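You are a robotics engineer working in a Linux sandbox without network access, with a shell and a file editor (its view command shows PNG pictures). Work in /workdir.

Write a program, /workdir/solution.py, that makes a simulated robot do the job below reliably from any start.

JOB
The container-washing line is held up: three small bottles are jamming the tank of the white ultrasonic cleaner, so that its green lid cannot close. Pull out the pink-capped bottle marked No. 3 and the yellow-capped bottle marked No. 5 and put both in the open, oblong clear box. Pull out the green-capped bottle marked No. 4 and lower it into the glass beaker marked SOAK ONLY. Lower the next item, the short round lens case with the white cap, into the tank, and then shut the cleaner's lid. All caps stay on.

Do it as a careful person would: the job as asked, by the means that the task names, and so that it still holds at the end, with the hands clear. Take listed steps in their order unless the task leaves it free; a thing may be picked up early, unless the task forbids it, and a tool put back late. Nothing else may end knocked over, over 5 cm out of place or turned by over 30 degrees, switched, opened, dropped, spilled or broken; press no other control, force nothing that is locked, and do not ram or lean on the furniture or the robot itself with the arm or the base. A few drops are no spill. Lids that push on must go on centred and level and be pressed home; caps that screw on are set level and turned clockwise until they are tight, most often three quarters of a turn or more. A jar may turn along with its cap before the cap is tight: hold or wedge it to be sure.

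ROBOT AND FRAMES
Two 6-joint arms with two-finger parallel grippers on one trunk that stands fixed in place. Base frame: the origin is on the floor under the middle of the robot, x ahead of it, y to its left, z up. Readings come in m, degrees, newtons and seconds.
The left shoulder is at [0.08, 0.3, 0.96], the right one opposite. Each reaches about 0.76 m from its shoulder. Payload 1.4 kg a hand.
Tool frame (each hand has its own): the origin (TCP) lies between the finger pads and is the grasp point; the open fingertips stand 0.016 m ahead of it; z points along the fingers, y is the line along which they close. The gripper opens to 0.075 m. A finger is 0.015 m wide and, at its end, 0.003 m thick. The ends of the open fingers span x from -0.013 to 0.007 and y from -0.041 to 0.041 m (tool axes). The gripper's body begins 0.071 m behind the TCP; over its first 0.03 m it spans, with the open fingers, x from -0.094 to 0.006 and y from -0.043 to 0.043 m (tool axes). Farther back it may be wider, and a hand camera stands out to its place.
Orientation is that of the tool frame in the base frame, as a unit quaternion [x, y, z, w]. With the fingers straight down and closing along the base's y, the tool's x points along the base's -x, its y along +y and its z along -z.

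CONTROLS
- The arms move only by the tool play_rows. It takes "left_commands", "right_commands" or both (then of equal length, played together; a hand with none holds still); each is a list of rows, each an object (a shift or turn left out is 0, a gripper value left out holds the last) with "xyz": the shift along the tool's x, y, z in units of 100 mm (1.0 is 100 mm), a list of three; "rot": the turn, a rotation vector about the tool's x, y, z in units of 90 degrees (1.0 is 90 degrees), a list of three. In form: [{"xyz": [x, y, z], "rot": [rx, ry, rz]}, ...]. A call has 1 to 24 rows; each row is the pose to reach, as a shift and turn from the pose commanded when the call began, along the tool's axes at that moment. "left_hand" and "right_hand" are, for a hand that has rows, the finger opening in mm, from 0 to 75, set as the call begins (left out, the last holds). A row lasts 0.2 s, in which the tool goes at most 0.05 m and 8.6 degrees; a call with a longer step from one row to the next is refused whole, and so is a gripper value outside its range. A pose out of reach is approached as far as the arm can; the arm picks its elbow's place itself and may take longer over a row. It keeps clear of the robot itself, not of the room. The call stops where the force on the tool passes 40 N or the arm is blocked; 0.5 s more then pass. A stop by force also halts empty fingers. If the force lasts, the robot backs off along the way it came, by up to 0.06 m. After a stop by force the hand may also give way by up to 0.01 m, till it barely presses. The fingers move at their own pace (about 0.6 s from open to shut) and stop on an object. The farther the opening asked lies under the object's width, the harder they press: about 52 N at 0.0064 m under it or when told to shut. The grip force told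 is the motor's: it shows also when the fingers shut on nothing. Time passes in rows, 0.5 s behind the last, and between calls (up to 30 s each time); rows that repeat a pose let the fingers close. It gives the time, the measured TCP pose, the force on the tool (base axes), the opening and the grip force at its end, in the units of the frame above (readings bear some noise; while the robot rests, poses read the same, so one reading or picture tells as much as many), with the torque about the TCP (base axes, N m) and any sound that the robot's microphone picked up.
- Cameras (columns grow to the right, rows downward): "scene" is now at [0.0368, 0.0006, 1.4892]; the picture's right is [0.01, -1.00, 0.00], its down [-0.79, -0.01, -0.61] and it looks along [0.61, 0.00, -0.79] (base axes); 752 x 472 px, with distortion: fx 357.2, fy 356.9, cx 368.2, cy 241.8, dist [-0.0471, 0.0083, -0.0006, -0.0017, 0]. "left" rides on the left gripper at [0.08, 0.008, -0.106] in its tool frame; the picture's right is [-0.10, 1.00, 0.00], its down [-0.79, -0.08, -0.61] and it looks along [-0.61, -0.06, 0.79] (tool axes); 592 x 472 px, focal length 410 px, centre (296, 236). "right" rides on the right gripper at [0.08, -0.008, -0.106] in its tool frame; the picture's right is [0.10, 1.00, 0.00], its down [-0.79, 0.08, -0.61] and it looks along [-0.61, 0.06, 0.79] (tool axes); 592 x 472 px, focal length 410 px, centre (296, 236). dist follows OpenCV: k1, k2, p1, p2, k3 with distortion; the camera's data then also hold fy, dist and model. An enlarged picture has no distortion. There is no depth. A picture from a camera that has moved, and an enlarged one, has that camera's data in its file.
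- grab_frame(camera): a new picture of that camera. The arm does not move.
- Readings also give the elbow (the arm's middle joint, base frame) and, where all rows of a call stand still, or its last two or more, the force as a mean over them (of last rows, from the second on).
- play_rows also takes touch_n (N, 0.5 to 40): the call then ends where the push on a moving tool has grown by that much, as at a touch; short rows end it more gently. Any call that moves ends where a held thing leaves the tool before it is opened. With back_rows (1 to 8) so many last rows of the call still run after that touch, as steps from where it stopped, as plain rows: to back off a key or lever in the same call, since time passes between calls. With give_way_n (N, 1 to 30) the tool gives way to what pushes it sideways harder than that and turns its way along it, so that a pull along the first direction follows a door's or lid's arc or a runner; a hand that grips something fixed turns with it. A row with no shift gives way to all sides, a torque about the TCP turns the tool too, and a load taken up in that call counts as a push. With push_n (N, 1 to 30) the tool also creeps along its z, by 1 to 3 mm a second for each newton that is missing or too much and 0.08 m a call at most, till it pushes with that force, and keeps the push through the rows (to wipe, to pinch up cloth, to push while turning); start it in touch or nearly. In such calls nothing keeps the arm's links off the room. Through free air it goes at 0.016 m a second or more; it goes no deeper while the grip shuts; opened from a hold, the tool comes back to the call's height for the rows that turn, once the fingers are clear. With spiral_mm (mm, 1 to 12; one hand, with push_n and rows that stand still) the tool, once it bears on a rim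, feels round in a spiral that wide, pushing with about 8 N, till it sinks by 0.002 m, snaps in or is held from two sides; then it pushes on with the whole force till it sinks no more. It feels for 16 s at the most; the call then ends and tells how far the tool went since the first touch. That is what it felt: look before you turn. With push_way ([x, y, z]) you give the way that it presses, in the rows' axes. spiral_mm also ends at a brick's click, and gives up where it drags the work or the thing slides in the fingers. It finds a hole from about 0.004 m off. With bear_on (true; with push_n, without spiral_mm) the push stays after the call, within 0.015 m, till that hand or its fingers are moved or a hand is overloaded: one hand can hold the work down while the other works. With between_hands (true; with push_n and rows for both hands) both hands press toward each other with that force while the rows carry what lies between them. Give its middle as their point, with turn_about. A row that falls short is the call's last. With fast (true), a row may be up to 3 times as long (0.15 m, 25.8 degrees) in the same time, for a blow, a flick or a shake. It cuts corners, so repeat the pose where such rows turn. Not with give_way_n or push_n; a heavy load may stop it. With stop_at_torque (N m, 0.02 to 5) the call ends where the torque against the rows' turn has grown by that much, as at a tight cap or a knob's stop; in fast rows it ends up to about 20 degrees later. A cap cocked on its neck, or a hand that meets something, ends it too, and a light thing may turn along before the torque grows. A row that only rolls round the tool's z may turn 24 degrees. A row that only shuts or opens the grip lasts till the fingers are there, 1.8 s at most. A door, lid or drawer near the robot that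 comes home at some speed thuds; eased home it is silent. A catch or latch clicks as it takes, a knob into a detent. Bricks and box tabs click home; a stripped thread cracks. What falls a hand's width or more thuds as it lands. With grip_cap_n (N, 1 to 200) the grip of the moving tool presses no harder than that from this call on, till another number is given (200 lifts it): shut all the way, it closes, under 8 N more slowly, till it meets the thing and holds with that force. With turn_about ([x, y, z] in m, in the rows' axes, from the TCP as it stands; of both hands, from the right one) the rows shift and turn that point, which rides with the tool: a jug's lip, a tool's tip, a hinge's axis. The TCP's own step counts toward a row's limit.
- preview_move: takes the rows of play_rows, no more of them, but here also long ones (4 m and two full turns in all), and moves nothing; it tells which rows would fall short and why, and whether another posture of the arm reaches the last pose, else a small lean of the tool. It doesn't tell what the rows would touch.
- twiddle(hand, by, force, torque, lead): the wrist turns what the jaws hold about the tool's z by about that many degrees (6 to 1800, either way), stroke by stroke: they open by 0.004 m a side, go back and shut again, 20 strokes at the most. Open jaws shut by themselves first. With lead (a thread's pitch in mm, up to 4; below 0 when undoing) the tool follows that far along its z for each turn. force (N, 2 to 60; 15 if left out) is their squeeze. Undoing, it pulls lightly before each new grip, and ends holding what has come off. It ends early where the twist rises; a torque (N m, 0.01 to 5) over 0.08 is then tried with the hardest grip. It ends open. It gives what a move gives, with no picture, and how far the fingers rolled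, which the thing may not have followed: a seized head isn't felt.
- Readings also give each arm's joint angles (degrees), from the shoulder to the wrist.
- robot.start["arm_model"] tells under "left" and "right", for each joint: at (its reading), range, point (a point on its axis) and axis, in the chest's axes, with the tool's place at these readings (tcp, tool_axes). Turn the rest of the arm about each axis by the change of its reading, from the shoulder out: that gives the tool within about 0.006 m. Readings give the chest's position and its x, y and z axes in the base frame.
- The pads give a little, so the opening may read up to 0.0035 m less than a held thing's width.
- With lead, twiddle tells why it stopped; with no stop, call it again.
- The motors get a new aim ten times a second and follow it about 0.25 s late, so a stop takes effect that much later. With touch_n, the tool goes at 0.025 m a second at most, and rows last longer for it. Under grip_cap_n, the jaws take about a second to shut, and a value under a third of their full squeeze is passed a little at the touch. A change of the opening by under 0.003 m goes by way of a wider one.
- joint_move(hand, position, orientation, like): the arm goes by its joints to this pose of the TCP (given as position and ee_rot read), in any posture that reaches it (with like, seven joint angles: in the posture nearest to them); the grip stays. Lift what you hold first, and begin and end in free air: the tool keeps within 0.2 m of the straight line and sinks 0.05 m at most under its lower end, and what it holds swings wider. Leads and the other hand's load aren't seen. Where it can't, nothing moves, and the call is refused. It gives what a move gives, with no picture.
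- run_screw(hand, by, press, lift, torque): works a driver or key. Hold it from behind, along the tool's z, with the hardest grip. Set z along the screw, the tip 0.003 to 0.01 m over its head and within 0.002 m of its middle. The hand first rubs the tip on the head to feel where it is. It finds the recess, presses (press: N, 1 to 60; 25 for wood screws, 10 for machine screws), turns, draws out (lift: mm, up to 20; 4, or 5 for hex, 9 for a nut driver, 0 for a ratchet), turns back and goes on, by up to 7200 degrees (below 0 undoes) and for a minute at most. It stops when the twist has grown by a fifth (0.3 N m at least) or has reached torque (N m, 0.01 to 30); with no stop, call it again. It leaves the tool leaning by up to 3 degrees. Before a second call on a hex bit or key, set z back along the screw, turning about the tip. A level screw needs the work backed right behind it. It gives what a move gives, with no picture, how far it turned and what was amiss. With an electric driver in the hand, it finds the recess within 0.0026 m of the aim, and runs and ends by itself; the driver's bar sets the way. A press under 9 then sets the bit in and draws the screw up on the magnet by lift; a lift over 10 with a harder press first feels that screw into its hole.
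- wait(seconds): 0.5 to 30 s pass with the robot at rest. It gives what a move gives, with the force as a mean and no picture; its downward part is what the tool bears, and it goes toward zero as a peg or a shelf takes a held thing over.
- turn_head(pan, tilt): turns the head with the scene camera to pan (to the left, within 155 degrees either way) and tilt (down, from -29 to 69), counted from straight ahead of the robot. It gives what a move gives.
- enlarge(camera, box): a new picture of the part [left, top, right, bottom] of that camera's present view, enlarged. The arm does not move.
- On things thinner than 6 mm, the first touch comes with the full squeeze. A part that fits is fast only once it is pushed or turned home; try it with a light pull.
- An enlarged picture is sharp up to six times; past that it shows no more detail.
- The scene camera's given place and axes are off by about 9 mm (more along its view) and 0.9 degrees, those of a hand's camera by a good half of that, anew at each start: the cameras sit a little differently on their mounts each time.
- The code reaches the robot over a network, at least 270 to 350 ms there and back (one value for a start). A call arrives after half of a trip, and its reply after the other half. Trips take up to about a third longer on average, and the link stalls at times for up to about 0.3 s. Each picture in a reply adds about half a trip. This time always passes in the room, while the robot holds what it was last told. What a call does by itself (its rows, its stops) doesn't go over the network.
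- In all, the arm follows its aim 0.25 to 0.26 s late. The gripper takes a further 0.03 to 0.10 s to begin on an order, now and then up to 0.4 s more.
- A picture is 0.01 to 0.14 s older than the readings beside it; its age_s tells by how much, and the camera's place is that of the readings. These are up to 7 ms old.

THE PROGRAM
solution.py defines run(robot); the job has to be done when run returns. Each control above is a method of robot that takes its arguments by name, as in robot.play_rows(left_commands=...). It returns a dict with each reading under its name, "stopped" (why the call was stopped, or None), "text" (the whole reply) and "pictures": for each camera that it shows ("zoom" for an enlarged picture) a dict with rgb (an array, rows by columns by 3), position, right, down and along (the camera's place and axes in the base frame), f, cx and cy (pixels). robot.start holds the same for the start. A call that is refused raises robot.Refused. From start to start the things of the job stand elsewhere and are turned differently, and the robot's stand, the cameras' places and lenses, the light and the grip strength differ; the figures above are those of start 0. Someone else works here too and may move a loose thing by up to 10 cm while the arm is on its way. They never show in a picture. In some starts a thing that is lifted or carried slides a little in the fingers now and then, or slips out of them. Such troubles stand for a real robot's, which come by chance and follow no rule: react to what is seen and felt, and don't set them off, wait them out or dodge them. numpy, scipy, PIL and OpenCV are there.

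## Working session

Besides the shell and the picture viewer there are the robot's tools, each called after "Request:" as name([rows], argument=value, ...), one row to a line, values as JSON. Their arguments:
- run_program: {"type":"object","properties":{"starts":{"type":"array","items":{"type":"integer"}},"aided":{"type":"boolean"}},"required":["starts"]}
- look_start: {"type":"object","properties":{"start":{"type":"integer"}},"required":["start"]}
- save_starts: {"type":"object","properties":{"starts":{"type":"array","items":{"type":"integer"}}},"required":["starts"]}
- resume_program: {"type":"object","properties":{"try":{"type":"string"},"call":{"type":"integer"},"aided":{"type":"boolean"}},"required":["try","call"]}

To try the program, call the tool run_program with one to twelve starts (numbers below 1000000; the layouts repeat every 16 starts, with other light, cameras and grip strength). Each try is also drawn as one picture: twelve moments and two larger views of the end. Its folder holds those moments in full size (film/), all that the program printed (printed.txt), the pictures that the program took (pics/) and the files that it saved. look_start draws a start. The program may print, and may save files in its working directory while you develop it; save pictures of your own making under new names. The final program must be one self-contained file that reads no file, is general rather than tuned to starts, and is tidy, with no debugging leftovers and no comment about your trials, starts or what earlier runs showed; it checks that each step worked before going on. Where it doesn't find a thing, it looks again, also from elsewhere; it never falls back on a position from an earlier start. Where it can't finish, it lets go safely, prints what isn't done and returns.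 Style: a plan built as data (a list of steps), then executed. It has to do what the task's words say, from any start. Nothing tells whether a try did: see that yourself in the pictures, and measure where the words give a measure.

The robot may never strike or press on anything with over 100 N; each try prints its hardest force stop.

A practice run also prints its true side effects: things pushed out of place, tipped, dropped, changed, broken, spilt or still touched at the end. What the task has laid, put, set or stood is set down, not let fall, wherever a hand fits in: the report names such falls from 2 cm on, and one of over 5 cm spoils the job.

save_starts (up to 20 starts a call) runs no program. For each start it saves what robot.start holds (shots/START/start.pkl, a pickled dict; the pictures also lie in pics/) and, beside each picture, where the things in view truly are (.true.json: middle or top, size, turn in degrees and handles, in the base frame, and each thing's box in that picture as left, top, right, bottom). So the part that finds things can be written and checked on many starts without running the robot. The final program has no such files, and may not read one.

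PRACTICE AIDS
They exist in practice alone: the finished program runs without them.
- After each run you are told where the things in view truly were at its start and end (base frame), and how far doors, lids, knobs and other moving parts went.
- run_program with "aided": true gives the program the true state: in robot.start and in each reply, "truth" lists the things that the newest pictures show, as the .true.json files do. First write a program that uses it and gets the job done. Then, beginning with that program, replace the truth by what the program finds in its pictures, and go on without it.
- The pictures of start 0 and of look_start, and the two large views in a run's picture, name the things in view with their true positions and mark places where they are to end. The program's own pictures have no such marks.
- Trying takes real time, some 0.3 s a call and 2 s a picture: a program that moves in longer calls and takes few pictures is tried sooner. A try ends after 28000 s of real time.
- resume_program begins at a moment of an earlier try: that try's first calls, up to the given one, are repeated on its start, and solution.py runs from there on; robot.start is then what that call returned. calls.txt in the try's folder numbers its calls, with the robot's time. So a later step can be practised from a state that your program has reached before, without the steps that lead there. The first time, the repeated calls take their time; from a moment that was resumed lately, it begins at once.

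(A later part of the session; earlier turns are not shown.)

```bash
cd /workdir; ls; ls src dev runs | head -80; wc -l src/*; cat dev/build.sh; cat dev/e6.py
```

```text
dev
old
pics
runs
shots
solution.py
src
start0
dev:
base.py
build.sh
bundle.py
data.py
debug.py
e1.py
e2.py
e3.py
e4.py
e5.py
e6.py
ed.py
faults.py
kin.py
layouts.pkl
lib.py
mont.py
motion.py
plan.py
rel.py
show.py
summ.py

runs:
002_start0
003_start0
004_start0
004_start2
005_start2
005_start21
006_start1
006_start3
006_start4
006_start5
006_start6
006_start7
007_start100
007_start101
007_start102
007_start103
007_start96
007_start97
007_start98
007_start99
008_start104
009_start105
009_start106
009_start107
009_start108
009_start109
009_start110
009_start111
009_start112
010_start113
010_start114
010_start115
010_start116
010_start117
010_start118
010_start119
010_start120
010_start121
010_start122
011_start128
011_start141
012_start129
012_start130
012_start131
012_start132
013_start17218
013_start250005
013_start333334
013_start4001
013_start481207
013_start52003
013_start560008
013_start640009
013_start731210
013_start845211
  108 src/p1_geometry.py
  206 src/p2_vision.py
  177 src/p3_things.py
  263 src/p4_arm.py
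  227 src/p5_scene.py
  467 src/p6_job.py
 1448 total
#!/bin/sh
cd /workdir; cat src/p[0-9]*.py > solution.py
[ "$1" = final ] || cat dev/debug.py >> solution.py
[ "$1" = faults ] && { echo "$2" >> solution.py; cat dev/faults.py >> solution.py; }
python3 -c "import solution"; wc -l solution.py

def _trim(self,position,axes,share,rows,gain,dead):
    now=self.angles(); need=self.joint_path([(position,axes)],SLOW)[-1]-now
    sense=np.sign(need)*(np.abs(need)*LEVER>dead)
    lead=sense*(self.aimed+self.sag-now)
    step=sense*(gain*np.abs(need)+np.maximum(share*SLACK-lead,0))
    self.play([*np.linspace(self.aimed,self.aimed+step,rows+1)[1:],self.aimed+step])
def _cart(self,position,axes,gain,rows):
    p,R=self.chain.forward(self.aimed)[:2]; err=position-self.pose()[0]
    q=self.chain.solve(p+gain*err,R,self.aimed)
    if q is None: return
    self.play([*np.linspace(self.aimed,q,rows+1)[1:],q])
def _wrist(self,position,axes,share,rows,gain):
    now=self.angles(); p,_,pts,ax=self.chain.forward(now); J=np.cross(ax,p-pts).T[:,:5]; W=np.array([1,0.25,0.35,1,1.0])
    A=J*W; need=np.append(W*(A.T@np.linalg.solve(A@A.T+1e-3*np.eye(3),position-self.pose()[0])),0)
    sense=np.sign(need)*(np.abs(need)*LEVER>0.0005)
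    lead=sense*(self.aimed+self.sag-now)
    step=sense*(gain*np.abs(need)+np.maximum(share*SLACK-lead,0))
    self.play([*np.linspace(self.aimed,self.aimed+step,rows+1)[1:],self.aimed+step])
VAR={'old':lambda a,p,R:a.follow([(p,R)],SLOW),
 't.5':lambda a,p,R:_trim(a,p,R,0.5,3,1.0,0.0006),
 't.75':lambda a,p,R:_trim(a,p,R,0.75,4,0.8,0.0008),
 'cart':lambda a,p,R:_cart(a,p,R,1.0,2),
 'wrist':lambda a,p,R:_wrist(a,p,R,0.6,3,1.0)}
def run(robot):
    w=Worker(robot); L,Rr=w.arms; rng=np.random.default_rng(1); res={k:[] for k in VAR}; r=np.radians
    for a in w.arms: a.go(a.pose()[0]+0.14*UP,a.pose()[1],FAST)
    for arm,p,y,pt in [(L,[0.61,-0.04,1.01],-64,72),(L,[0.56,0.08,1.02],-72,62),(Rr,[0.6,-0.1,1.02],40,54),(Rr,[0.46,-0.14,0.98],24,42)]:
        R=aim(r(y),r(pt))
        if arm is Rr: L.go(np.array([0.3,0.4,1.05]),aim(0.3,0.4),FAST)
        for k in range(6):
            for name,f in VAR.items():
                g=np.array(p)+rng.normal(0,0.004,3); Rg=arm.within_reach(g,R)
                arm.go(g-0.1*R[:,2],Rg,FAST); arm.go(g-0.04*R[:,2]+rng.normal(0,0.003,3),Rg,2*SLOW); arm.go(g,Rg)
                e=[length(arm.pose()[0]-g)]
                while len(e)<5:
                    if e[-1]>0.002: f(arm,g,Rg)
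                    e.append(length(arm.pose()[0]-g))
                res[name].append(e)
        arm.go(g-0.1*R[:,2]+0.03*UP,Rg,FAST)
    pickle.dump(res,open('res.pkl','wb'))
    for k,v in res.items():
        v=np.array(v)*1000; v=v[v[:,0]>2]; builtins.print(k,len(v),'mean',np.round(v.mean(0),1),'max',np.round(v.max(0),1),'done',np.round((v<=2).mean(0),2))
```

```bash
cd /workdir; cat src/p1*.py src/p2*.py
```

```text
"""Clears three bottles out of an ultrasonic cleaner, loads a lens case and shuts the lid.

The head's camera finds the things by fitting their outlines to its pictures. The arms are soft and
their readings are off, so each hand's camera tells where that hand really is before it takes hold.
The plan at the end of the file lists the steps; each is tried till its own check passes.
"""
import itertools
from collections import namedtuple

import cv2
import numpy as np
from scipy.spatial.transform import Rotation

UP = np.array([0.0, 0.0, 1.0])


class Trouble(Exception):
    """A step did not work out; the text says what was seen or felt."""


# ---------------------------------------------------------------- geometry

def rotation(vector):
    return Rotation.from_rotvec(vector).as_matrix()


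def rotation_vector(matrix):
    return Rotation.from_matrix(matrix).as_rotvec()


def length(vectors):
    return np.linalg.norm(vectors, axis=-1)


def dot(first, second):
    return np.sum(first * second, axis=-1)


def unit(vectors):
    return vectors / length(vectors)[..., None]


def heading(yaw):
    return np.array([np.cos(yaw), np.sin(yaw), 0.0])


def aim(yaw, pitch):
    """Tool axes that close level; pitch 0 has the fingers down, a right angle has them level."""
    along = np.sin(pitch) * heading(yaw) - np.cos(pitch) * UP
    closing = heading(yaw + np.pi / 2)
    return np.column_stack([np.cross(closing, along), closing, along])


def turn_onto(start, goal):
    """The shortest turn that takes one direction to another."""
    axis = np.cross(start, goal)
    return rotation(axis * np.arctan2(length(axis), start @ goal) / max(length(axis), 1e-9))


def turns_about(axis):
    """Turns all the way round an axis."""
    return rotation(np.outer(np.radians(np.arange(0, 360, 8)), axis))


def carried(points, position, axes):
    """Where points of a frame lie when it has a pose, or each of many poses."""
    return points @ np.swapaxes(axes, -1, -2) + position[..., None, :]


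def placed(points, position, yaw=0.0):
    return points @ rotation(yaw * UP).T + position


def oval(half_x, half_y, height, power=2.0, count=48):
    """A level ring of points: an ellipse, or a squarer outline with a higher power."""
    angles = np.linspace(0, 2 * np.pi, count, endpoint=False)
    x, y = np.cos(angles), np.sin(angles)
    reach = (np.abs(x) ** power + np.abs(y) ** power) ** (-1 / power)
    return np.column_stack([half_x * reach * x, half_y * reach * y, np.full(count, height)])


def rounded(half_x, half_y, corner, height):
    """A level ring of points round a rectangle with rounded corners."""
    angles = np.linspace(0, 2 * np.pi, 40, endpoint=False) + np.pi / 40
    x, y = np.cos(angles), np.sin(angles)
    return np.column_stack([np.sign(x) * (half_x - corner) + corner * x,
                            np.sign(y) * (half_y - corner) + corner * y, np.full(40, height)])


def lathe(*profile):
    """The points of a round body, given as pairs of radius and height."""
    return np.vstack([oval(radius, radius, height, count=32) for radius, height in profile])


def block(xs, ys, zs):
    return np.array(list(itertools.product(xs, ys, zs)))


def between(start, goal, share):
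    """The pose that lies a share of the way from one pose to another."""
    return (start[0] + share * (goal[0] - start[0]),
            start[1] @ rotation(share * rotation_vector(start[1].T @ goal[1])))


def distance(start, goal):
    """How far apart two poses are, with a turn counted as a shift at arm's length."""
    return max(length(goal[0] - start[0]), 0.45 * length(rotation_vector(start[1].T @ goal[1])))


# ---------------------------------------------------------------- vision

# Colours as log(red / green) and log(blue / green), counted from the picture's white.
COLOURS = {"pink": (0.53, 0.24), "yellow": (0.2, -1.33), "green": (-0.64, -0.5),
           "teal": (-0.27, 0.0), "red": (1.1, -0.12)}
FAINT = 0.015  # the relative step in brightness that counts as half an edge

Fit = namedtuple("Fit", "values quality")
Outline = namedtuple("Outline", "mix normals kinds")


def best(fits):
    return max(fits, key=lambda fit: fit.quality, default=Fit(None, 0.0))


class View:
    """A picture and the camera that took it, with the search for modelled outlines in it.

    A shape is a function from a few values to a list of convex parts, front to back. Each part
    is its points and the kind of its edge: a colour, "dark" (darker than what is round it),
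    "line" (a thin dark line), "plain" (any contrast) or None (it only hides what is behind).
    """

    def __init__(self, picture, position, axes, screens=()):
        self.position, self.axes = position, axes
        self.focal = picture["f"]
        self.centre = np.array([picture["cx"], picture["cy"]]) - 0.5
        self.rgb = cv2.GaussianBlur(picture["rgb"].astype(np.float32), (0, 0), 0.8) + 4
        self.grey = self.rgb.mean(axis=2)
        self.size = np.array(self.grey.shape[::-1])
        chroma = np.log(self.rgb[..., ::2] / self.rgb[..., 1:2])
        self.chroma = chroma - np.median(chroma[self.grey >= np.percentile(self.grey, 75)], axis=0)
        self.masks = {}
        self.hidden = np.zeros(self.grey.shape, np.uint8)
        for points in screens:
            self.cover(self.hidden, points)

    def project(self, points):
        local = (points - self.position) @ self.axes
        return self.centre + self.focal * local[..., :2] / np.maximum(local[..., 2:], 0.01)

    def ray(self, pixel):
        return self.axes @ np.append((pixel - self.centre) / self.focal, 1.0)

    def shadow(self, points, height):
        """The outline that a convex body hides on a level."""
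        cast = self.position + (points - self.position) * (height - self.position[2]) / (points - self.position)[:, 2:]
        return cast[cv2.convexHull(cast[:, :2].astype(np.float32), returnPoints=False).ravel()]

    def on_level(self, pixel, height):
        ray = self.ray(pixel)
        return self.position + ray * (height - self.position[2]) / ray[2]

    @staticmethod
    def sample(image, pixels):
        return cv2.remap(image, pixels.astype(np.float32), None, cv2.INTER_LINEAR,
                         borderMode=cv2.BORDER_REPLICATE)

    def cover(self, image, points):
        corners = cv2.convexHull(np.clip(self.project(points), -4000, 4000).astype(np.int32))
        cv2.fillConvexPoly(image, corners, 1)
        cv2.polylines(image, [corners], True, 1, 5)

    def mask(self, colour):
        if colour not in self.masks:
            a, b = np.array(COLOURS[colour]) / np.dot(COLOURS[colour], COLOURS[colour])
            along, across = self.chroma @ [a, b], self.chroma @ [-b, a]
            width = 0.6 if colour == "teal" else 0.3
            self.masks[colour] = ((along > 0.55) & (np.abs(across) < width * along)
                                  & (self.grey > 12)).astype(np.float32)
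        return self.masks[colour]

    def blobs(self, colour, least):
        """The middle and area of each patch of a colour with at least so many pixels."""
        mask = cv2.morphologyEx(self.mask(colour).astype(np.uint8), cv2.MORPH_OPEN, np.ones((3, 3)))
        _, _, stats, middles = cv2.connectedComponentsWithStats(mask)
        return [(middle, area) for middle, area in zip(middles[1:], stats[1:, 4]) if area >= least]

    def outline(self, parts):
        """Samples the visible outline of the parts, each sample as a mix of two of their points."""
        total = sum(len(points) for points, _ in parts)
        hidden = self.hidden.copy()
        mixes, normals, kinds, first = [np.zeros((0, total))], [np.zeros((0, 2))], [], 0
        for points, kind in parts:
            pixels = self.project(points)
            hull = cv2.convexHull(pixels.astype(np.float32), returnPoints=False).ravel()
            if kind:
                sides = pixels[np.roll(hull, -1)] - pixels[hull]
                ends = np.cumsum(length(sides))
                stations = np.linspace(0, ends[-1], int(min(ends[-1] / 2.5, 200)), endpoint=False)
                side = np.searchsorted(ends, stations, side="right")
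                rest = (ends[side] - stations) / length(sides[side])
                mix = np.zeros((len(side), total))
                mix[np.arange(len(side)), first + hull[side]] = rest
                mix[np.arange(len(side)), first + np.roll(hull, -1)[side]] = 1 - rest
                at = np.round(mix[:, first:first + len(points)] @ pixels).astype(int)
                seen = np.all((at > 3) & (at < self.size - 4), axis=1)
                seen[seen] = hidden[at[seen, 1], at[seen, 0]] == 0
                mixes.append(mix[seen])
                normals.append(unit(sides[side][seen]) @ [[0, -1], [1, 0]])
                kinds += [kind] * int(seen.sum())
            self.cover(hidden, points)
            first += len(points)
        return Outline(np.vstack(mixes), np.vstack(normals), np.array(kinds))

    def edge_strength(self, kind, across):
        """How much an edge of a kind shows at each pixel of lines that cross it outward."""
        def shifted(profile, by):
            return np.roll(profile, -by, axis=1)

        rgb = self.sample(self.rgb, across)
        rgb = rgb / rgb.mean(axis=(1, 2), keepdims=True)
        step = shifted(rgb, 1) - shifted(rgb, -1)
        if kind == "dark":
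            return step.mean(axis=2)
        if kind == "plain":
            return np.abs(step.mean(axis=2))
        if kind == "line":
            grey = rgb.mean(axis=2)
            return np.minimum(shifted(grey, 4), shifted(grey, -4)) - grey - 0.08
        mask = self.sample(self.mask(kind), across)
        return length(step) * (shifted(mask, -3) - shifted(mask, 3))

    def edges(self, pixels, outline, reach):
        """For each outline sample, how far out the nearest fitting edge lies and how clear it is."""
        offsets = np.arange(-reach - 5, reach + 6)
        across = pixels[:, None] + offsets[:, None] * outline.normals[:, None]
        strength = np.zeros(across.shape[:2])
        for kind in set(outline.kinds):
            strength[outline.kinds == kind] = self.edge_strength(kind, across[outline.kinds == kind])
        strength = np.maximum(strength, 0)
        before, here, after = strength[:, 4:-6], strength[:, 5:-5], strength[:, 6:-4]
        offsets, across = offsets[5:-5], across[:, 5:-5]
        tangents = (outline.normals @ [[0, 1], [-1, 0]])[:, None]
        askew = np.log(self.sample(self.grey, across + tangents) / self.sample(self.grey, across - tangents))
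        clear = here ** 2 / (here ** 2 + FAINT ** 2 + 6 * askew ** 2) * ((here >= before) & (here >= after))
        merit = clear * here ** 0.25 * np.exp(-0.5 * (offsets / reach) ** 2)
        peak = np.arange(len(pixels)), merit.argmax(axis=1)
        fine = 0.5 * (after - before)[peak] / np.maximum((2 * here - before - after)[peak], 1e-6)
        return offsets[peak[1]] + np.clip(fine, -0.5, 0.5), clear[peak]

    def fit(self, shape, guess, spread, reaches=(8, 5, 3, 2)):
        """Adjusts a shape's values, known to within spread, till its outline lies on edges."""
        def pixels_at(values):
            return outline.mix @ self.project(np.vstack([points for points, _ in shape(values)]))

        guess, spread = np.array(guess, float), np.array(spread, float)
        values, quality = guess, 0.0
        for reach in reaches:
            outline = self.outline(shape(values))
            if len(outline.kinds) < 12:
                return Fit(guess, 0.0)
            pixels = pixels_at(values)
            shift, clear = self.edges(pixels, outline, reach)
            slopes = np.column_stack([((pixels_at(values + 0.01 * change) - pixels) * outline.normals).sum(axis=1)
                                      for change in np.diag(spread)]) / 0.01
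            step = np.zeros(len(values))
            for tolerance in np.geomspace(reach, max(0.7, reach / 5), 6):
                weighted = slopes.T * 0.3 * clear / (1 + ((shift - slopes @ step) / tolerance) ** 2) ** 2
                step = np.linalg.solve(weighted @ slopes + np.eye(len(values)),
                                       weighted @ shift + (guess - values) / spread)
            values = values + step * spread
            quality = float(np.mean(clear * (np.abs(shift - slopes @ step) < 1.3)))
        return Fit(values, quality)

    def register(self, shape, guess, spread, pivot, sway, reaches):
        """Like fit, but the camera may be off as well: by a shift and a turn about a pivot.

        The first six values of the result are that shift and turn; sway is how large they may be.
        """
        def swayed(values):
            turn = rotation(values[3:6])
            return [((points - pivot - values[:3]) @ turn + pivot, kind) for points, kind in shape(values[6:])]

        return self.fit(swayed, guess, np.append(sway, spread), reaches)

    def matches(self, rings, middle, half):
        """Places for some rings of points on one level, within half of a middle, the likeliest first: x, y and which ring."""
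        cell, radius = 0.001, max(length(ring[:, :2]).max() for ring in rings)
        xs, ys = (np.arange(m - h - radius, m + h + radius, cell) for m, h in zip(middle, half))
        grid = np.dstack([*np.meshgrid(xs, ys), np.full((len(ys), len(xs)), rings[0][0, 2])])
        flat = np.log(self.sample(self.grey, self.project(grid)))
        dx, dy = cv2.Sobel(flat, -1, 1, 0) / 4, cv2.Sobel(flat, -1, 0, 1) / 4
        power = dx * dx + dy * dy + FAINT ** 2
        fields = [cv2.GaussianBlur(field / power, (0, 0), 1.0) for field in (dx * dx - dy * dy, 2 * dx * dy)]
        margin, scores = int(radius / cell) + 1, []
        for ring in rings:
            corners = ring[:, :2] / cell + margin
            stencil = np.zeros((2, 2 * margin + 1, 2 * margin + 1), np.float32)
            for start, end in zip(corners, np.roll(corners, -1, axis=0)):
                double = 2 * np.arctan2(*(end - start)[::-1])
                for layer, value in zip(stencil, (-np.cos(double), -np.sin(double))):
                    cv2.line(layer, np.round(start).astype(int), np.round(end).astype(int), float(value))
            scores.append(sum(cv2.filter2D(field, -1, layer) for field, layer in zip(fields, stencil)))
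        scores = np.array(scores)[:, margin:-margin, margin:-margin]
        top = scores.max(axis=0)
        for _ in range(60):
            row, column = np.unravel_index(top.argmax(), top.shape)
            yield xs[column + margin], ys[row + margin], scores[:, row, column].argmax()
            cv2.circle(top, (int(column), int(row)), 5, -1e9, -1)

    def places(self, ring, yaws, middle, half):
        """The likeliest places (x, y, yaw) of a level ring of points."""
        matches = self.matches([placed(ring, 0, yaw) for yaw in yaws], middle, half)
        return [(x, y, yaws[which]) for x, y, which in itertools.islice(matches, 6)]
```

```bash
cd /workdir; cat src/p3*.py src/p4*.py
```

```text
# ---------------------------------------------------------------- the things of the job

TABLE = 0.80  # the height of the sideboard's top

# A place to hold an item: its height on the axis, the width there, how far ahead of the TCP it is
# held, and how much worse it is than the firmest one.
Grip = namedtuple("Grip", "height width ahead cost")


class Thing:
    """A rigid thing: how it looks, the room it takes, and where it was last seen.

    The room it takes is a prism round a core rectangle. Its position is the middle of its foot.
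    """

    def __init__(self, name, parts, radius, height, core=(0.0, 0.0)):
        self.name, self.parts, self.radius, self.height, self.core = name, parts, radius, height, core
        self.position, self.axes = None, np.eye(3)

    @property
    def yaw(self):
        return np.arctan2(self.axes[1, 0], self.axes[0, 0])

    def stand(self, x, y, yaw, level=TABLE):
        self.position, self.axes = np.array([x, y, level]), rotation(yaw * UP)

    def look(self, position, axes):
        return [(carried(points, position, axes), kind) for points, kind in self.parts]

    def standing(self, values, level=TABLE):
        return self.look(np.array([values[0], values[1], level]), rotation(values[2] * UP))

    def around(self, points):
        """How far points lie beside the core, and how far above the foot."""
        local = (points - self.position) @ self.axes
        return length(np.maximum(np.abs(local[..., :2]) - self.core, 0)), local[..., 2]

    def gap(self, points):
        beside, above = self.around(points)
        return np.maximum(beside - self.radius, np.maximum(above - self.height, -above))


class Item(Thing):
    """A small round thing to be carried. Its first part is its cap; tilts are those that it may fall to."""

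    def __init__(self, name, parts, radius, height, grips, tilts, colour=None):
        super().__init__(name, parts, radius, height)
        self.grips, self.tilts, self.colour = grips, np.radians(tilts), colour
        self.cap_middle = (parts[0][0][:, 2].min() + height) / 2
        self.points = np.vstack([points for points, _ in parts])

    @property
    def upright(self):
        return self.axes[2, 2] > 0.97

    @property
    def middle(self):
        return self.point(self.height / 2)

    def point(self, height):
        return self.position + height * self.axes[:, 2]

    def resting(self, values, level):
        """Its position and axes on a level, from the x and y of its cap, its heading and its tilt."""
        axes = rotation(values[2] * UP) @ rotation([0, values[3], 0])
        return np.append(values[:2] - self.cap_middle * axes[:2, 2], level - (self.points @ axes[2]).min()), axes


class Vessel(Thing):
    """An open thing; hollow is its inner radius round the core. Its first part is the rim."""

    def __init__(self, name, parts, radius, height, hollow, floor, core=(0.0, 0.0)):
        super().__init__(name, parts, radius, height, core)
        self.hollow, self.floor = hollow, floor

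    def gap(self, points):
        beside, above = self.around(points)
        return np.maximum(super().gap(points), np.minimum(self.hollow - beside, above - self.floor))

    def holds(self, point):
        beside, above = self.around(point)
        return beside < self.hollow and above < self.height

    def spots(self):
        """Places on the floor for an item to stand."""
        if self.core[0] == self.core[1]:
            places = np.vstack([np.zeros(3), oval(0.007, 0.007, 0, count=12)])
        else:
            places = np.outer(np.linspace(-0.032, 0.032, 9), np.eye(3)[np.argmax(self.core)])
        return carried(places + self.floor * UP, self.position, self.axes)

    def postures(self, item):
        """Where an item's axis may point when it is set down, and at what cost; a squat one stands on either end."""
        return [(UP, 0.0), (-UP, 0.0)] if item.height < 3 * item.radius else [(UP, 0.0)]


class Table(Vessel):
    """The free places on the sideboard, where an item can be put down to be taken anew."""

    def __init__(self, places):
        super().__init__("sideboard", [], 0.0, 0.02, hollow=0.0, floor=0.0)
        self.places, self.position = places, places.mean(axis=0)

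    def spots(self):
        return self.places

    def postures(self, item):
        return [*super().postures(item), (heading(np.pi / 2), 1.0), (heading(-np.pi / 2), 1.0)]


class Cleaner(Vessel):
    """The ultrasonic cleaner, its x pointing to its back, with a lid that turns about a hinge there."""

    HINGE = np.array([0.068, 0.0, 0.122])
    OPENING = oval(0.0479, 0.0815, 0.1176, 4.6)
    PANEL = block([-0.0718, -0.0708], [-0.0608, 0.0608], [0.0323, 0.0765])
    LID = np.vstack([oval(0.0632, 0.1076, -0.0021, 4.6), oval(0.0616, 0.106, 0.0039, 4.6)]) - [0.0678, 0, 0]
    TAB = block([-0.1464, -0.125], [-0.0218, 0.0218], [0.0002, 0.0027])
    TAB_WIDTH = 0.0436

    def __init__(self):
        super().__init__("cleaner", [], 0.054, 0.118, hollow=0.03, floor=0.062, core=(0.018, 0.0515))
        self.lid = np.pi / 2

    def on_lid(self, points, angle):
        return points @ rotation([0, angle, 0]).T + self.HINGE

    def look(self, position, axes, lid=None):
        angle = self.lid if lid is None else lid
        parts = [(self.on_lid(self.LID, angle), "teal"), (self.on_lid(self.TAB, angle), "teal"),
                 (self.OPENING, "dark"), (self.PANEL, "teal")]
        return [(carried(points, position, axes), kind) for points, kind in parts]

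    def with_lid(self, values):
        return self.look(np.array([values[0], values[1], TABLE]), rotation(values[2] * UP), values[3])

    def near_walls(self, viewpoint):
        """The walls that hide some of the tank from a viewpoint."""
        x, y, _ = (viewpoint - self.position) @ self.axes
        walls = [block(np.sign(x) * np.array([0.048, 0.07]), [-0.1, 0.1], [0, self.height])] * int(abs(x) > 0.07)
        walls += [block([-0.07, 0.07], np.sign(y) * np.array([0.082, 0.1]), [0, self.height])] * int(abs(y) > 0.1)
        return [(carried(wall, self.position, self.axes), None) for wall in walls]

    def pinch_point(self, angle):
        return self.axes @ self.on_lid(np.array([-0.141, 0.0, 0.0015]), angle) + self.position

    def gap(self, points):
        local = ((points - self.position) @ self.axes - self.HINGE) @ rotation([0, self.lid, 0])
        to_lid = (np.abs(local - [-0.073, 0, 0]) - [0.073, 0.108, 0.004]).max(axis=-1)
        return np.minimum(super().gap(points), to_lid)


def bottle(colour):
    cap = lathe((0.0127, 0.0621), (0.0127, 0.0835), (0.0117, 0.0845))
    body = lathe((0.0145, 0.0), (0.017, 0.003), (0.017, 0.051), (0.015, 0.056), (0.011, 0.06))
    grips = [Grip(0.076, 0.0254, 0.0, 0.0), Grip(0.0775, 0.0254, 0.006, 0.1), Grip(0.0815, 0.0254, 0.006, 0.25),
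             Grip(0.035, 0.034, 0.004, 0.6)]
    return Item(f"{colour}-capped bottle", [(cap, colour), (body, "plain")], 0.017, 0.0845, grips, [30, 60, 90], colour)


def lens_case():
    cap = lathe((0.0187, 0.027), (0.0187, 0.038), (0.0177, 0.039))
    body = lathe((0.0152, 0.0), (0.0162, 0.002), (0.0162, 0.027))
    grips = [Grip(0.034, 0.0368, 0.0, 0.0), Grip(0.033, 0.0368, 0.005, 0.15), Grip(0.008, 0.0324, 0.003, 0.4)]
    return Item("lens case", [(cap, "plain"), (body, "plain")], 0.019, 0.039, grips, [85, 180])


def clear_box():
    rim = rounded(0.0811, 0.0453, 0.0263, 0.0605)
    body = np.vstack([rounded(0.0747, 0.0387, 0.02, 0.058), rounded(0.0707, 0.0352, 0.0184, 0.002)])
    return Vessel("clear box", [(rim, "plain"), (body, "dark")], 0.027, 0.061, 0.017, 0.004, core=(0.055, 0.019))


def beaker():
    return Vessel("beaker", [(oval(0.0347, 0.0347, 0.094), "line")], 0.037, 0.095, 0.0325, 0.004)


# ---------------------------------------------------------------- the robot

FAST, SLOW = 0.028, 0.008  # the longest step of a row
FULL_STRETCH = 0.507  # from shoulder to wrist, with the elbow still a little bent
SLACK = np.radians([0.2, 0.87, 0.7, 0.55, 0.12, 0.0])  # how far friction keeps each joint behind its aim
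SAG = np.radians([0.0, 0.0, 0.35, -0.2, 0.0, 0.0])  # a first guess of how far each joint hangs off its aim
LEVER = np.array([0.55, 0.55, 0.42, 0.24, 0.2, 1.0])  # how far the tool goes for a radian of each joint

# A finger's corners in the tool frame, y counted from its pad: the tip, then the root.
FINGER_TIP = np.array([[0.007, 0, 0.016], [0.007, 0.0022, 0.016], [-0.0053, 0, 0.016], [-0.0053, 0.0022, 0.016],
                       [0.007, 0.007, -0.011], [0.007, 0, -0.011], [-0.0264, 0, -0.011]])
FINGER_ROOT = np.vstack([FINGER_TIP[4:], [[0.007, 0.024, -0.052], [0.007, 0, -0.07], [-0.06, 0, -0.055]]])
PALM = block([-0.094, -0.044, 0.006], [-0.045, 0, 0.045], [-0.071, -0.1, -0.15])
STALK = block([0.02, 0.04, 0.06, 0.078, 0.1], [-0.02, 0.02], [-0.104, -0.132])


def fingers(part, opening):
    return [(part + [0, opening / 2, 0]) * [1, side, 1] for side in (-1, 1)]


def hand_points(opening):
    """Points all over the hand, in the tool frame."""
    edges = [np.linspace(start, end, 6) for start, end in
             ((FINGER_TIP[0], FINGER_ROOT[4]), (FINGER_TIP[1], FINGER_TIP[4]),
              (FINGER_TIP[4], FINGER_ROOT[3]), (FINGER_TIP[2], FINGER_ROOT[5]))]
    return np.vstack([*fingers(np.vstack(edges), opening), PALM, STALK])


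class Link:
    """The robot, with its latest readings."""

    def __init__(self, robot):
        self.robot, self.readings = robot, dict(robot.start)

    def call(self, control, **arguments):
        try:
            reply = getattr(self.robot, control)(**arguments)
        except self.robot.Refused as refusal:
            raise Trouble(f"{control} was refused: {refusal}") from refusal
        self.readings.update(reply)
        return reply


def camera_of(picture):
    return np.array(picture["position"]), np.column_stack([picture["right"], picture["down"], picture["along"]])


class Chain:
    """An arm's kinematics."""

    def __init__(self, model, chest):
        self.joints = [index for index, (low, high) in enumerate(model["range"]) if high > low]
        self.rest = np.radians(model["at"])[self.joints]
        self.limits = np.radians(model["range"])[self.joints].T
        self.points = np.array(model["point"])[self.joints] + chest
        self.axes = unit(np.array(model["axis"])[self.joints])
        self.tool = np.array(model["tcp"]) + chest, Rotation.from_matrix(np.transpose(model["tool_axes"])).as_matrix()

    def forward(self, angles):
        """The tool's position and axes, and a point on each joint's axis with that axis."""
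        turn, shift, points, axes = np.eye(3), np.zeros(3), [], []
        for point, axis, step in zip(self.points, self.axes, rotation(self.axes * (angles - self.rest)[:, None])):
            points.append(turn @ point + shift)
            axes.append(turn @ axis)
            turn, shift = turn @ step, turn @ (point - step @ point) + shift
        return turn @ self.tool[0] + shift, turn @ self.tool[1], np.array(points), np.array(axes)

    def solve(self, position, axes, angles):
        """The joint angles for a pose, near the given ones, or None."""
        for _ in range(50):
            now, now_axes, points, joint_axes = self.forward(angles)
            error = np.append(position - now, 0.3 * rotation_vector(axes @ now_axes.T))
            if length(error) < 1e-4:
                return angles
            slopes = np.vstack([np.cross(joint_axes, now - points).T, 0.3 * joint_axes.T])
            step = slopes.T @ np.linalg.solve(slopes @ slopes.T + 1e-5 * np.eye(6), error)
            angles = np.clip(angles + step * min(1, 0.4 / np.abs(step).max()), *self.limits)
        return None

    def outward(self, position):
        return unit((position - self.points[0]) * [1, 1, 0])

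    def posture(self, position, axes):
        """For poses: how far the wrist is from the shoulder, and how far it bends, turns aside and rolls."""
        wrist = position + axes @ [-0.0444, 0, -0.166]
        outward = self.outward(wrist)
        lateral = np.cross(UP, outward)
        aside = dot(axes[..., 2], lateral)
        along = unit(axes[..., 2] - aside[..., None] * lateral)
        normal = np.cross(lateral, along)
        span = wrist - 0.074 * along - np.append(self.points[0, :2], self.points[1, 2]) - 0.02 * outward
        forearm = np.arcsin(unit(span)[..., 2]) - np.arccos(np.minimum(length(span) / 0.516, 1))
        bend = forearm - np.arctan2(along[..., 2], dot(along, outward)) - np.radians(13)
        roll = np.arctan2(dot(axes[..., 1], normal), dot(axes[..., 0], normal))
        return length(span), bend, np.arcsin(np.clip(aside, -1, 1)), roll


class Arm:
    """An arm with its gripper and camera.

    Its poses are in the frame of the scene: offset and twist, learnt from the hand's pictures,
    lead from the motors' readings to where the tool really is.
    """

    def __init__(self, link, side):
        self.link, self.side = link, side
        self.chain = Chain(link.readings["arm_model"][side], np.array(link.readings["chest position"]))
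        self.offset, self.twist, self.sighted = np.zeros(3), np.eye(3), False
        self.aimed, self.sag = self.angles(), SAG.copy()
        self.mount = None  # the camera's position and axes in the tool frame
        self.load = None  # the held item
        self.hold = None  # its position and axes in the tool frame
        self.grip = None  # where it is held

    @property
    def width(self):
        return self.link.readings[f"{self.side}_width"]

    def reading(self):
        return (np.array(self.link.readings[f"{self.side}_position"]),
                Rotation.from_quat(self.link.readings[f"{self.side}_ee_rot"]).as_matrix())

    def angles(self):
        rough = np.radians(self.link.readings[f"{self.side}_joint angles"])[self.chain.joints]
        exact = self.chain.solve(*self.reading(), rough)
        return rough if exact is None else exact

    def pose(self):
        position, axes = self.reading()
        return position + self.offset, axes @ self.twist

    def as_read(self, position, axes):
        return position - self.offset, axes @ self.twist.T

    def bearing(self, position):
        outward = self.chain.outward(position)
        return np.arctan2(outward[1], outward[0])

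    def stretch(self, position, axes):
        return self.chain.posture(*self.as_read(position, axes))[0]

    def strain(self, position, axes):
        """How awkward poses are for the wrist; endless where the arm cannot take them."""
        stretch, bend, aside, roll = self.chain.posture(*self.as_read(position, axes))
        possible = ((0.15 < stretch) & (stretch < FULL_STRETCH - 0.003)
                    & (np.abs(bend) < 1.4) & (np.abs(aside) < 1.2) & (np.abs(roll) < 1.92))
        return np.where(possible, 0.08 * (aside ** 2 + roll ** 2), np.inf)

    def within_reach(self, position, axes):
        """These axes, with the fingers raised as far as it takes to reach the position."""
        across = np.cross(self.chain.outward(position), UP)
        for raised in np.radians(np.arange(0, 60, 0.25)):
            if self.stretch(position, rotation(raised * across) @ axes) < FULL_STRETCH:
                return rotation(raised * across) @ axes
        raise Trouble(f"the {self.side} arm does not reach {np.round(position, 2)}")

    def points(self):
        """Points all over the hand and what it holds, in the tool frame."""
        hand = hand_points(self.width)
        return hand if self.load is None else np.vstack([hand, carried(self.load.points, *self.hold)])

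    def joint_path(self, way, pace):
        """Joint angles for each row of a way through poses, easing in and out."""
        poses = [self.pose(), *way]
        marks = np.cumsum([0] + [distance(*pair) + 1e-9 for pair in itertools.pairwise(poses)])
        count = int(np.ceil(marks[-1] / pace * np.pi / 2))
        path = [self.angles()]
        for mark in marks[-1] * (1 - np.cos(np.pi * np.arange(1, count + 1) / count)) / 2:
            leg = min(np.searchsorted(marks, mark), len(way)) - 1
            position, axes = between(poses[leg], poses[leg + 1], (mark - marks[leg]) / (marks[leg + 1] - marks[leg]))
            path.append(self.chain.solve(*self.as_read(position, self.within_reach(position, axes)), path[-1]))
            if path[-1] is None:
                raise Trouble(f"the {self.side} arm cannot take the pose at {np.round(position, 2)}")
        return path

    def follow(self, way, pace):
        """Moves through poses; each joint is aimed ahead by the slack that friction gives it."""
        path = self.joint_path(way, pace)
        at, sense, aims = path[0], np.zeros(6), [self.aimed]
        for angles in path[1:]:
            moving = np.abs(angles - at) * LEVER > 0.0006
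            sense, at = np.where(moving, np.sign(angles - at), sense), np.where(moving, angles, at)
            ahead = np.where(moving, angles + sense * SLACK - self.sag, aims[-1])
            step = distance(self.chain.forward(aims[-1]), self.chain.forward(ahead))
            aims += list(np.linspace(aims[-1], ahead, int(step / 0.045) + 2)[1:])
        aims.append(aims[-1])
        for first in range(1, len(aims), 24):
            self.play(aims[first:first + 24])
        swung = np.abs(path[-1] - path[max(0, len(path) - 8)]) > np.radians(0.5)
        if length(self.pose()[0] - way[-1][0]) < 0.012:
            self.sag += 0.25 * swung * (self.angles() - self.aimed + sense * SLACK - self.sag)

    def play(self, aims):
        start, start_axes = self.chain.forward(self.aimed)[:2]
        rows = [{"xyz": (10 * (position - start) @ start_axes).tolist(),
                 "rot": (rotation_vector(start_axes.T @ axes) / (np.pi / 2)).tolist()}
                for position, axes, _, _ in map(self.chain.forward, aims)]
        stopped = self.link.call("play_rows", **{f"{self.side}_commands": rows})["stopped"]
        self.aimed = self.angles() if stopped else aims[-1]
        if stopped:
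            raise Trouble(f"the {self.side} arm was stopped: {stopped}")
        if self.load and not self.is_holding():
            raise Trouble(f"the {self.load.name} has slipped out")

    def go(self, position, axes, pace=SLOW, via=(), within=None):
        """Moves to a pose and, if asked, corrects till the tool is within that distance of it."""
        self.follow([*via, (position, axes)], pace)
        for _ in range(3):
            if within and length(self.pose()[0] - position) > within:
                self.follow([(position, axes)], SLOW)
        if within and length(self.pose()[0] - position) > within + 0.01:
            raise Trouble(f"the {self.side} hand stays {1000 * length(self.pose()[0] - position):.0f} mm from its goal")

    def settle_aim(self):
        """After a stop it is not known where the motors aim, so they are told in absolute terms."""
        position, axes = self.chain.forward(self.aimed)[:2]
        self.link.call("joint_move", hand=self.side, position=position.tolist(),
                       orientation=Rotation.from_matrix(axes).as_quat().tolist(),
                       like=self.link.readings[f"{self.side}_joint angles"])

    def is_holding(self):
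        return self.width > 0.015

    def set_fingers(self, opening, force=200):
        self.link.call("play_rows", grip_cap_n=force, **{f"{self.side}_commands": [{"xyz": [0, 0, 0]}] * 6,
                                                         f"{self.side}_hand": round(1000 * opening, 1)})

    def calibrate(self, picture):
        """Finds how the camera sits on the hand from where the fingertips show; True if they do."""
        (position, axes), (camera, camera_axes) = self.reading(), camera_of(picture)
        view = View(picture, (camera - position) @ axes, axes.T @ camera_axes)
        tips = [(points, "dark") for points in fingers(FINGER_TIP, self.width)]
        fit = best(view.register(lambda _: tips, [0, side, 0, 0, 0, 0], [], np.zeros(3), [0.01] * 3 + [0.007] * 3,
                                 (30, 20, 12, 6, 3, 2)) for side in (-0.006, 0, 0.006))
        turn = rotation(fit.values[3:])
        self.mount = turn @ view.position + fit.values[:3], turn @ view.axes
        return fit.quality > 0.45

    def picture(self):
        return self.link.call("grab_frame", camera=self.side)["pictures"][self.side]

    def view(self):
        picture = self.picture()
        position, axes = self.pose()
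        screens = [*fingers(FINGER_TIP, self.width), *fingers(FINGER_ROOT, self.width), PALM[PALM[:, 2] > -0.11]]
        return View(picture, position + axes @ self.mount[0], axes @ self.mount[1],
                    [carried(points, position, axes) for points in screens])

    def correct(self, change):
        """Takes over that the tool lies elsewhere than believed, by a shift and a turn about its point."""
        axes = self.pose()[1]
        self.offset = self.offset + change[:3]
        self.twist = self.twist @ axes.T @ rotation(change[3:6]) @ axes

    def take_up(self, item, grip):
        position, axes = self.pose()
        self.load, self.grip, self.hold = item, grip, ((item.position - position) @ axes, axes.T @ item.axes)

    def load_pose(self):
        position, axes = self.pose()
        return position + axes @ self.hold[0], axes @ self.hold[1]
```

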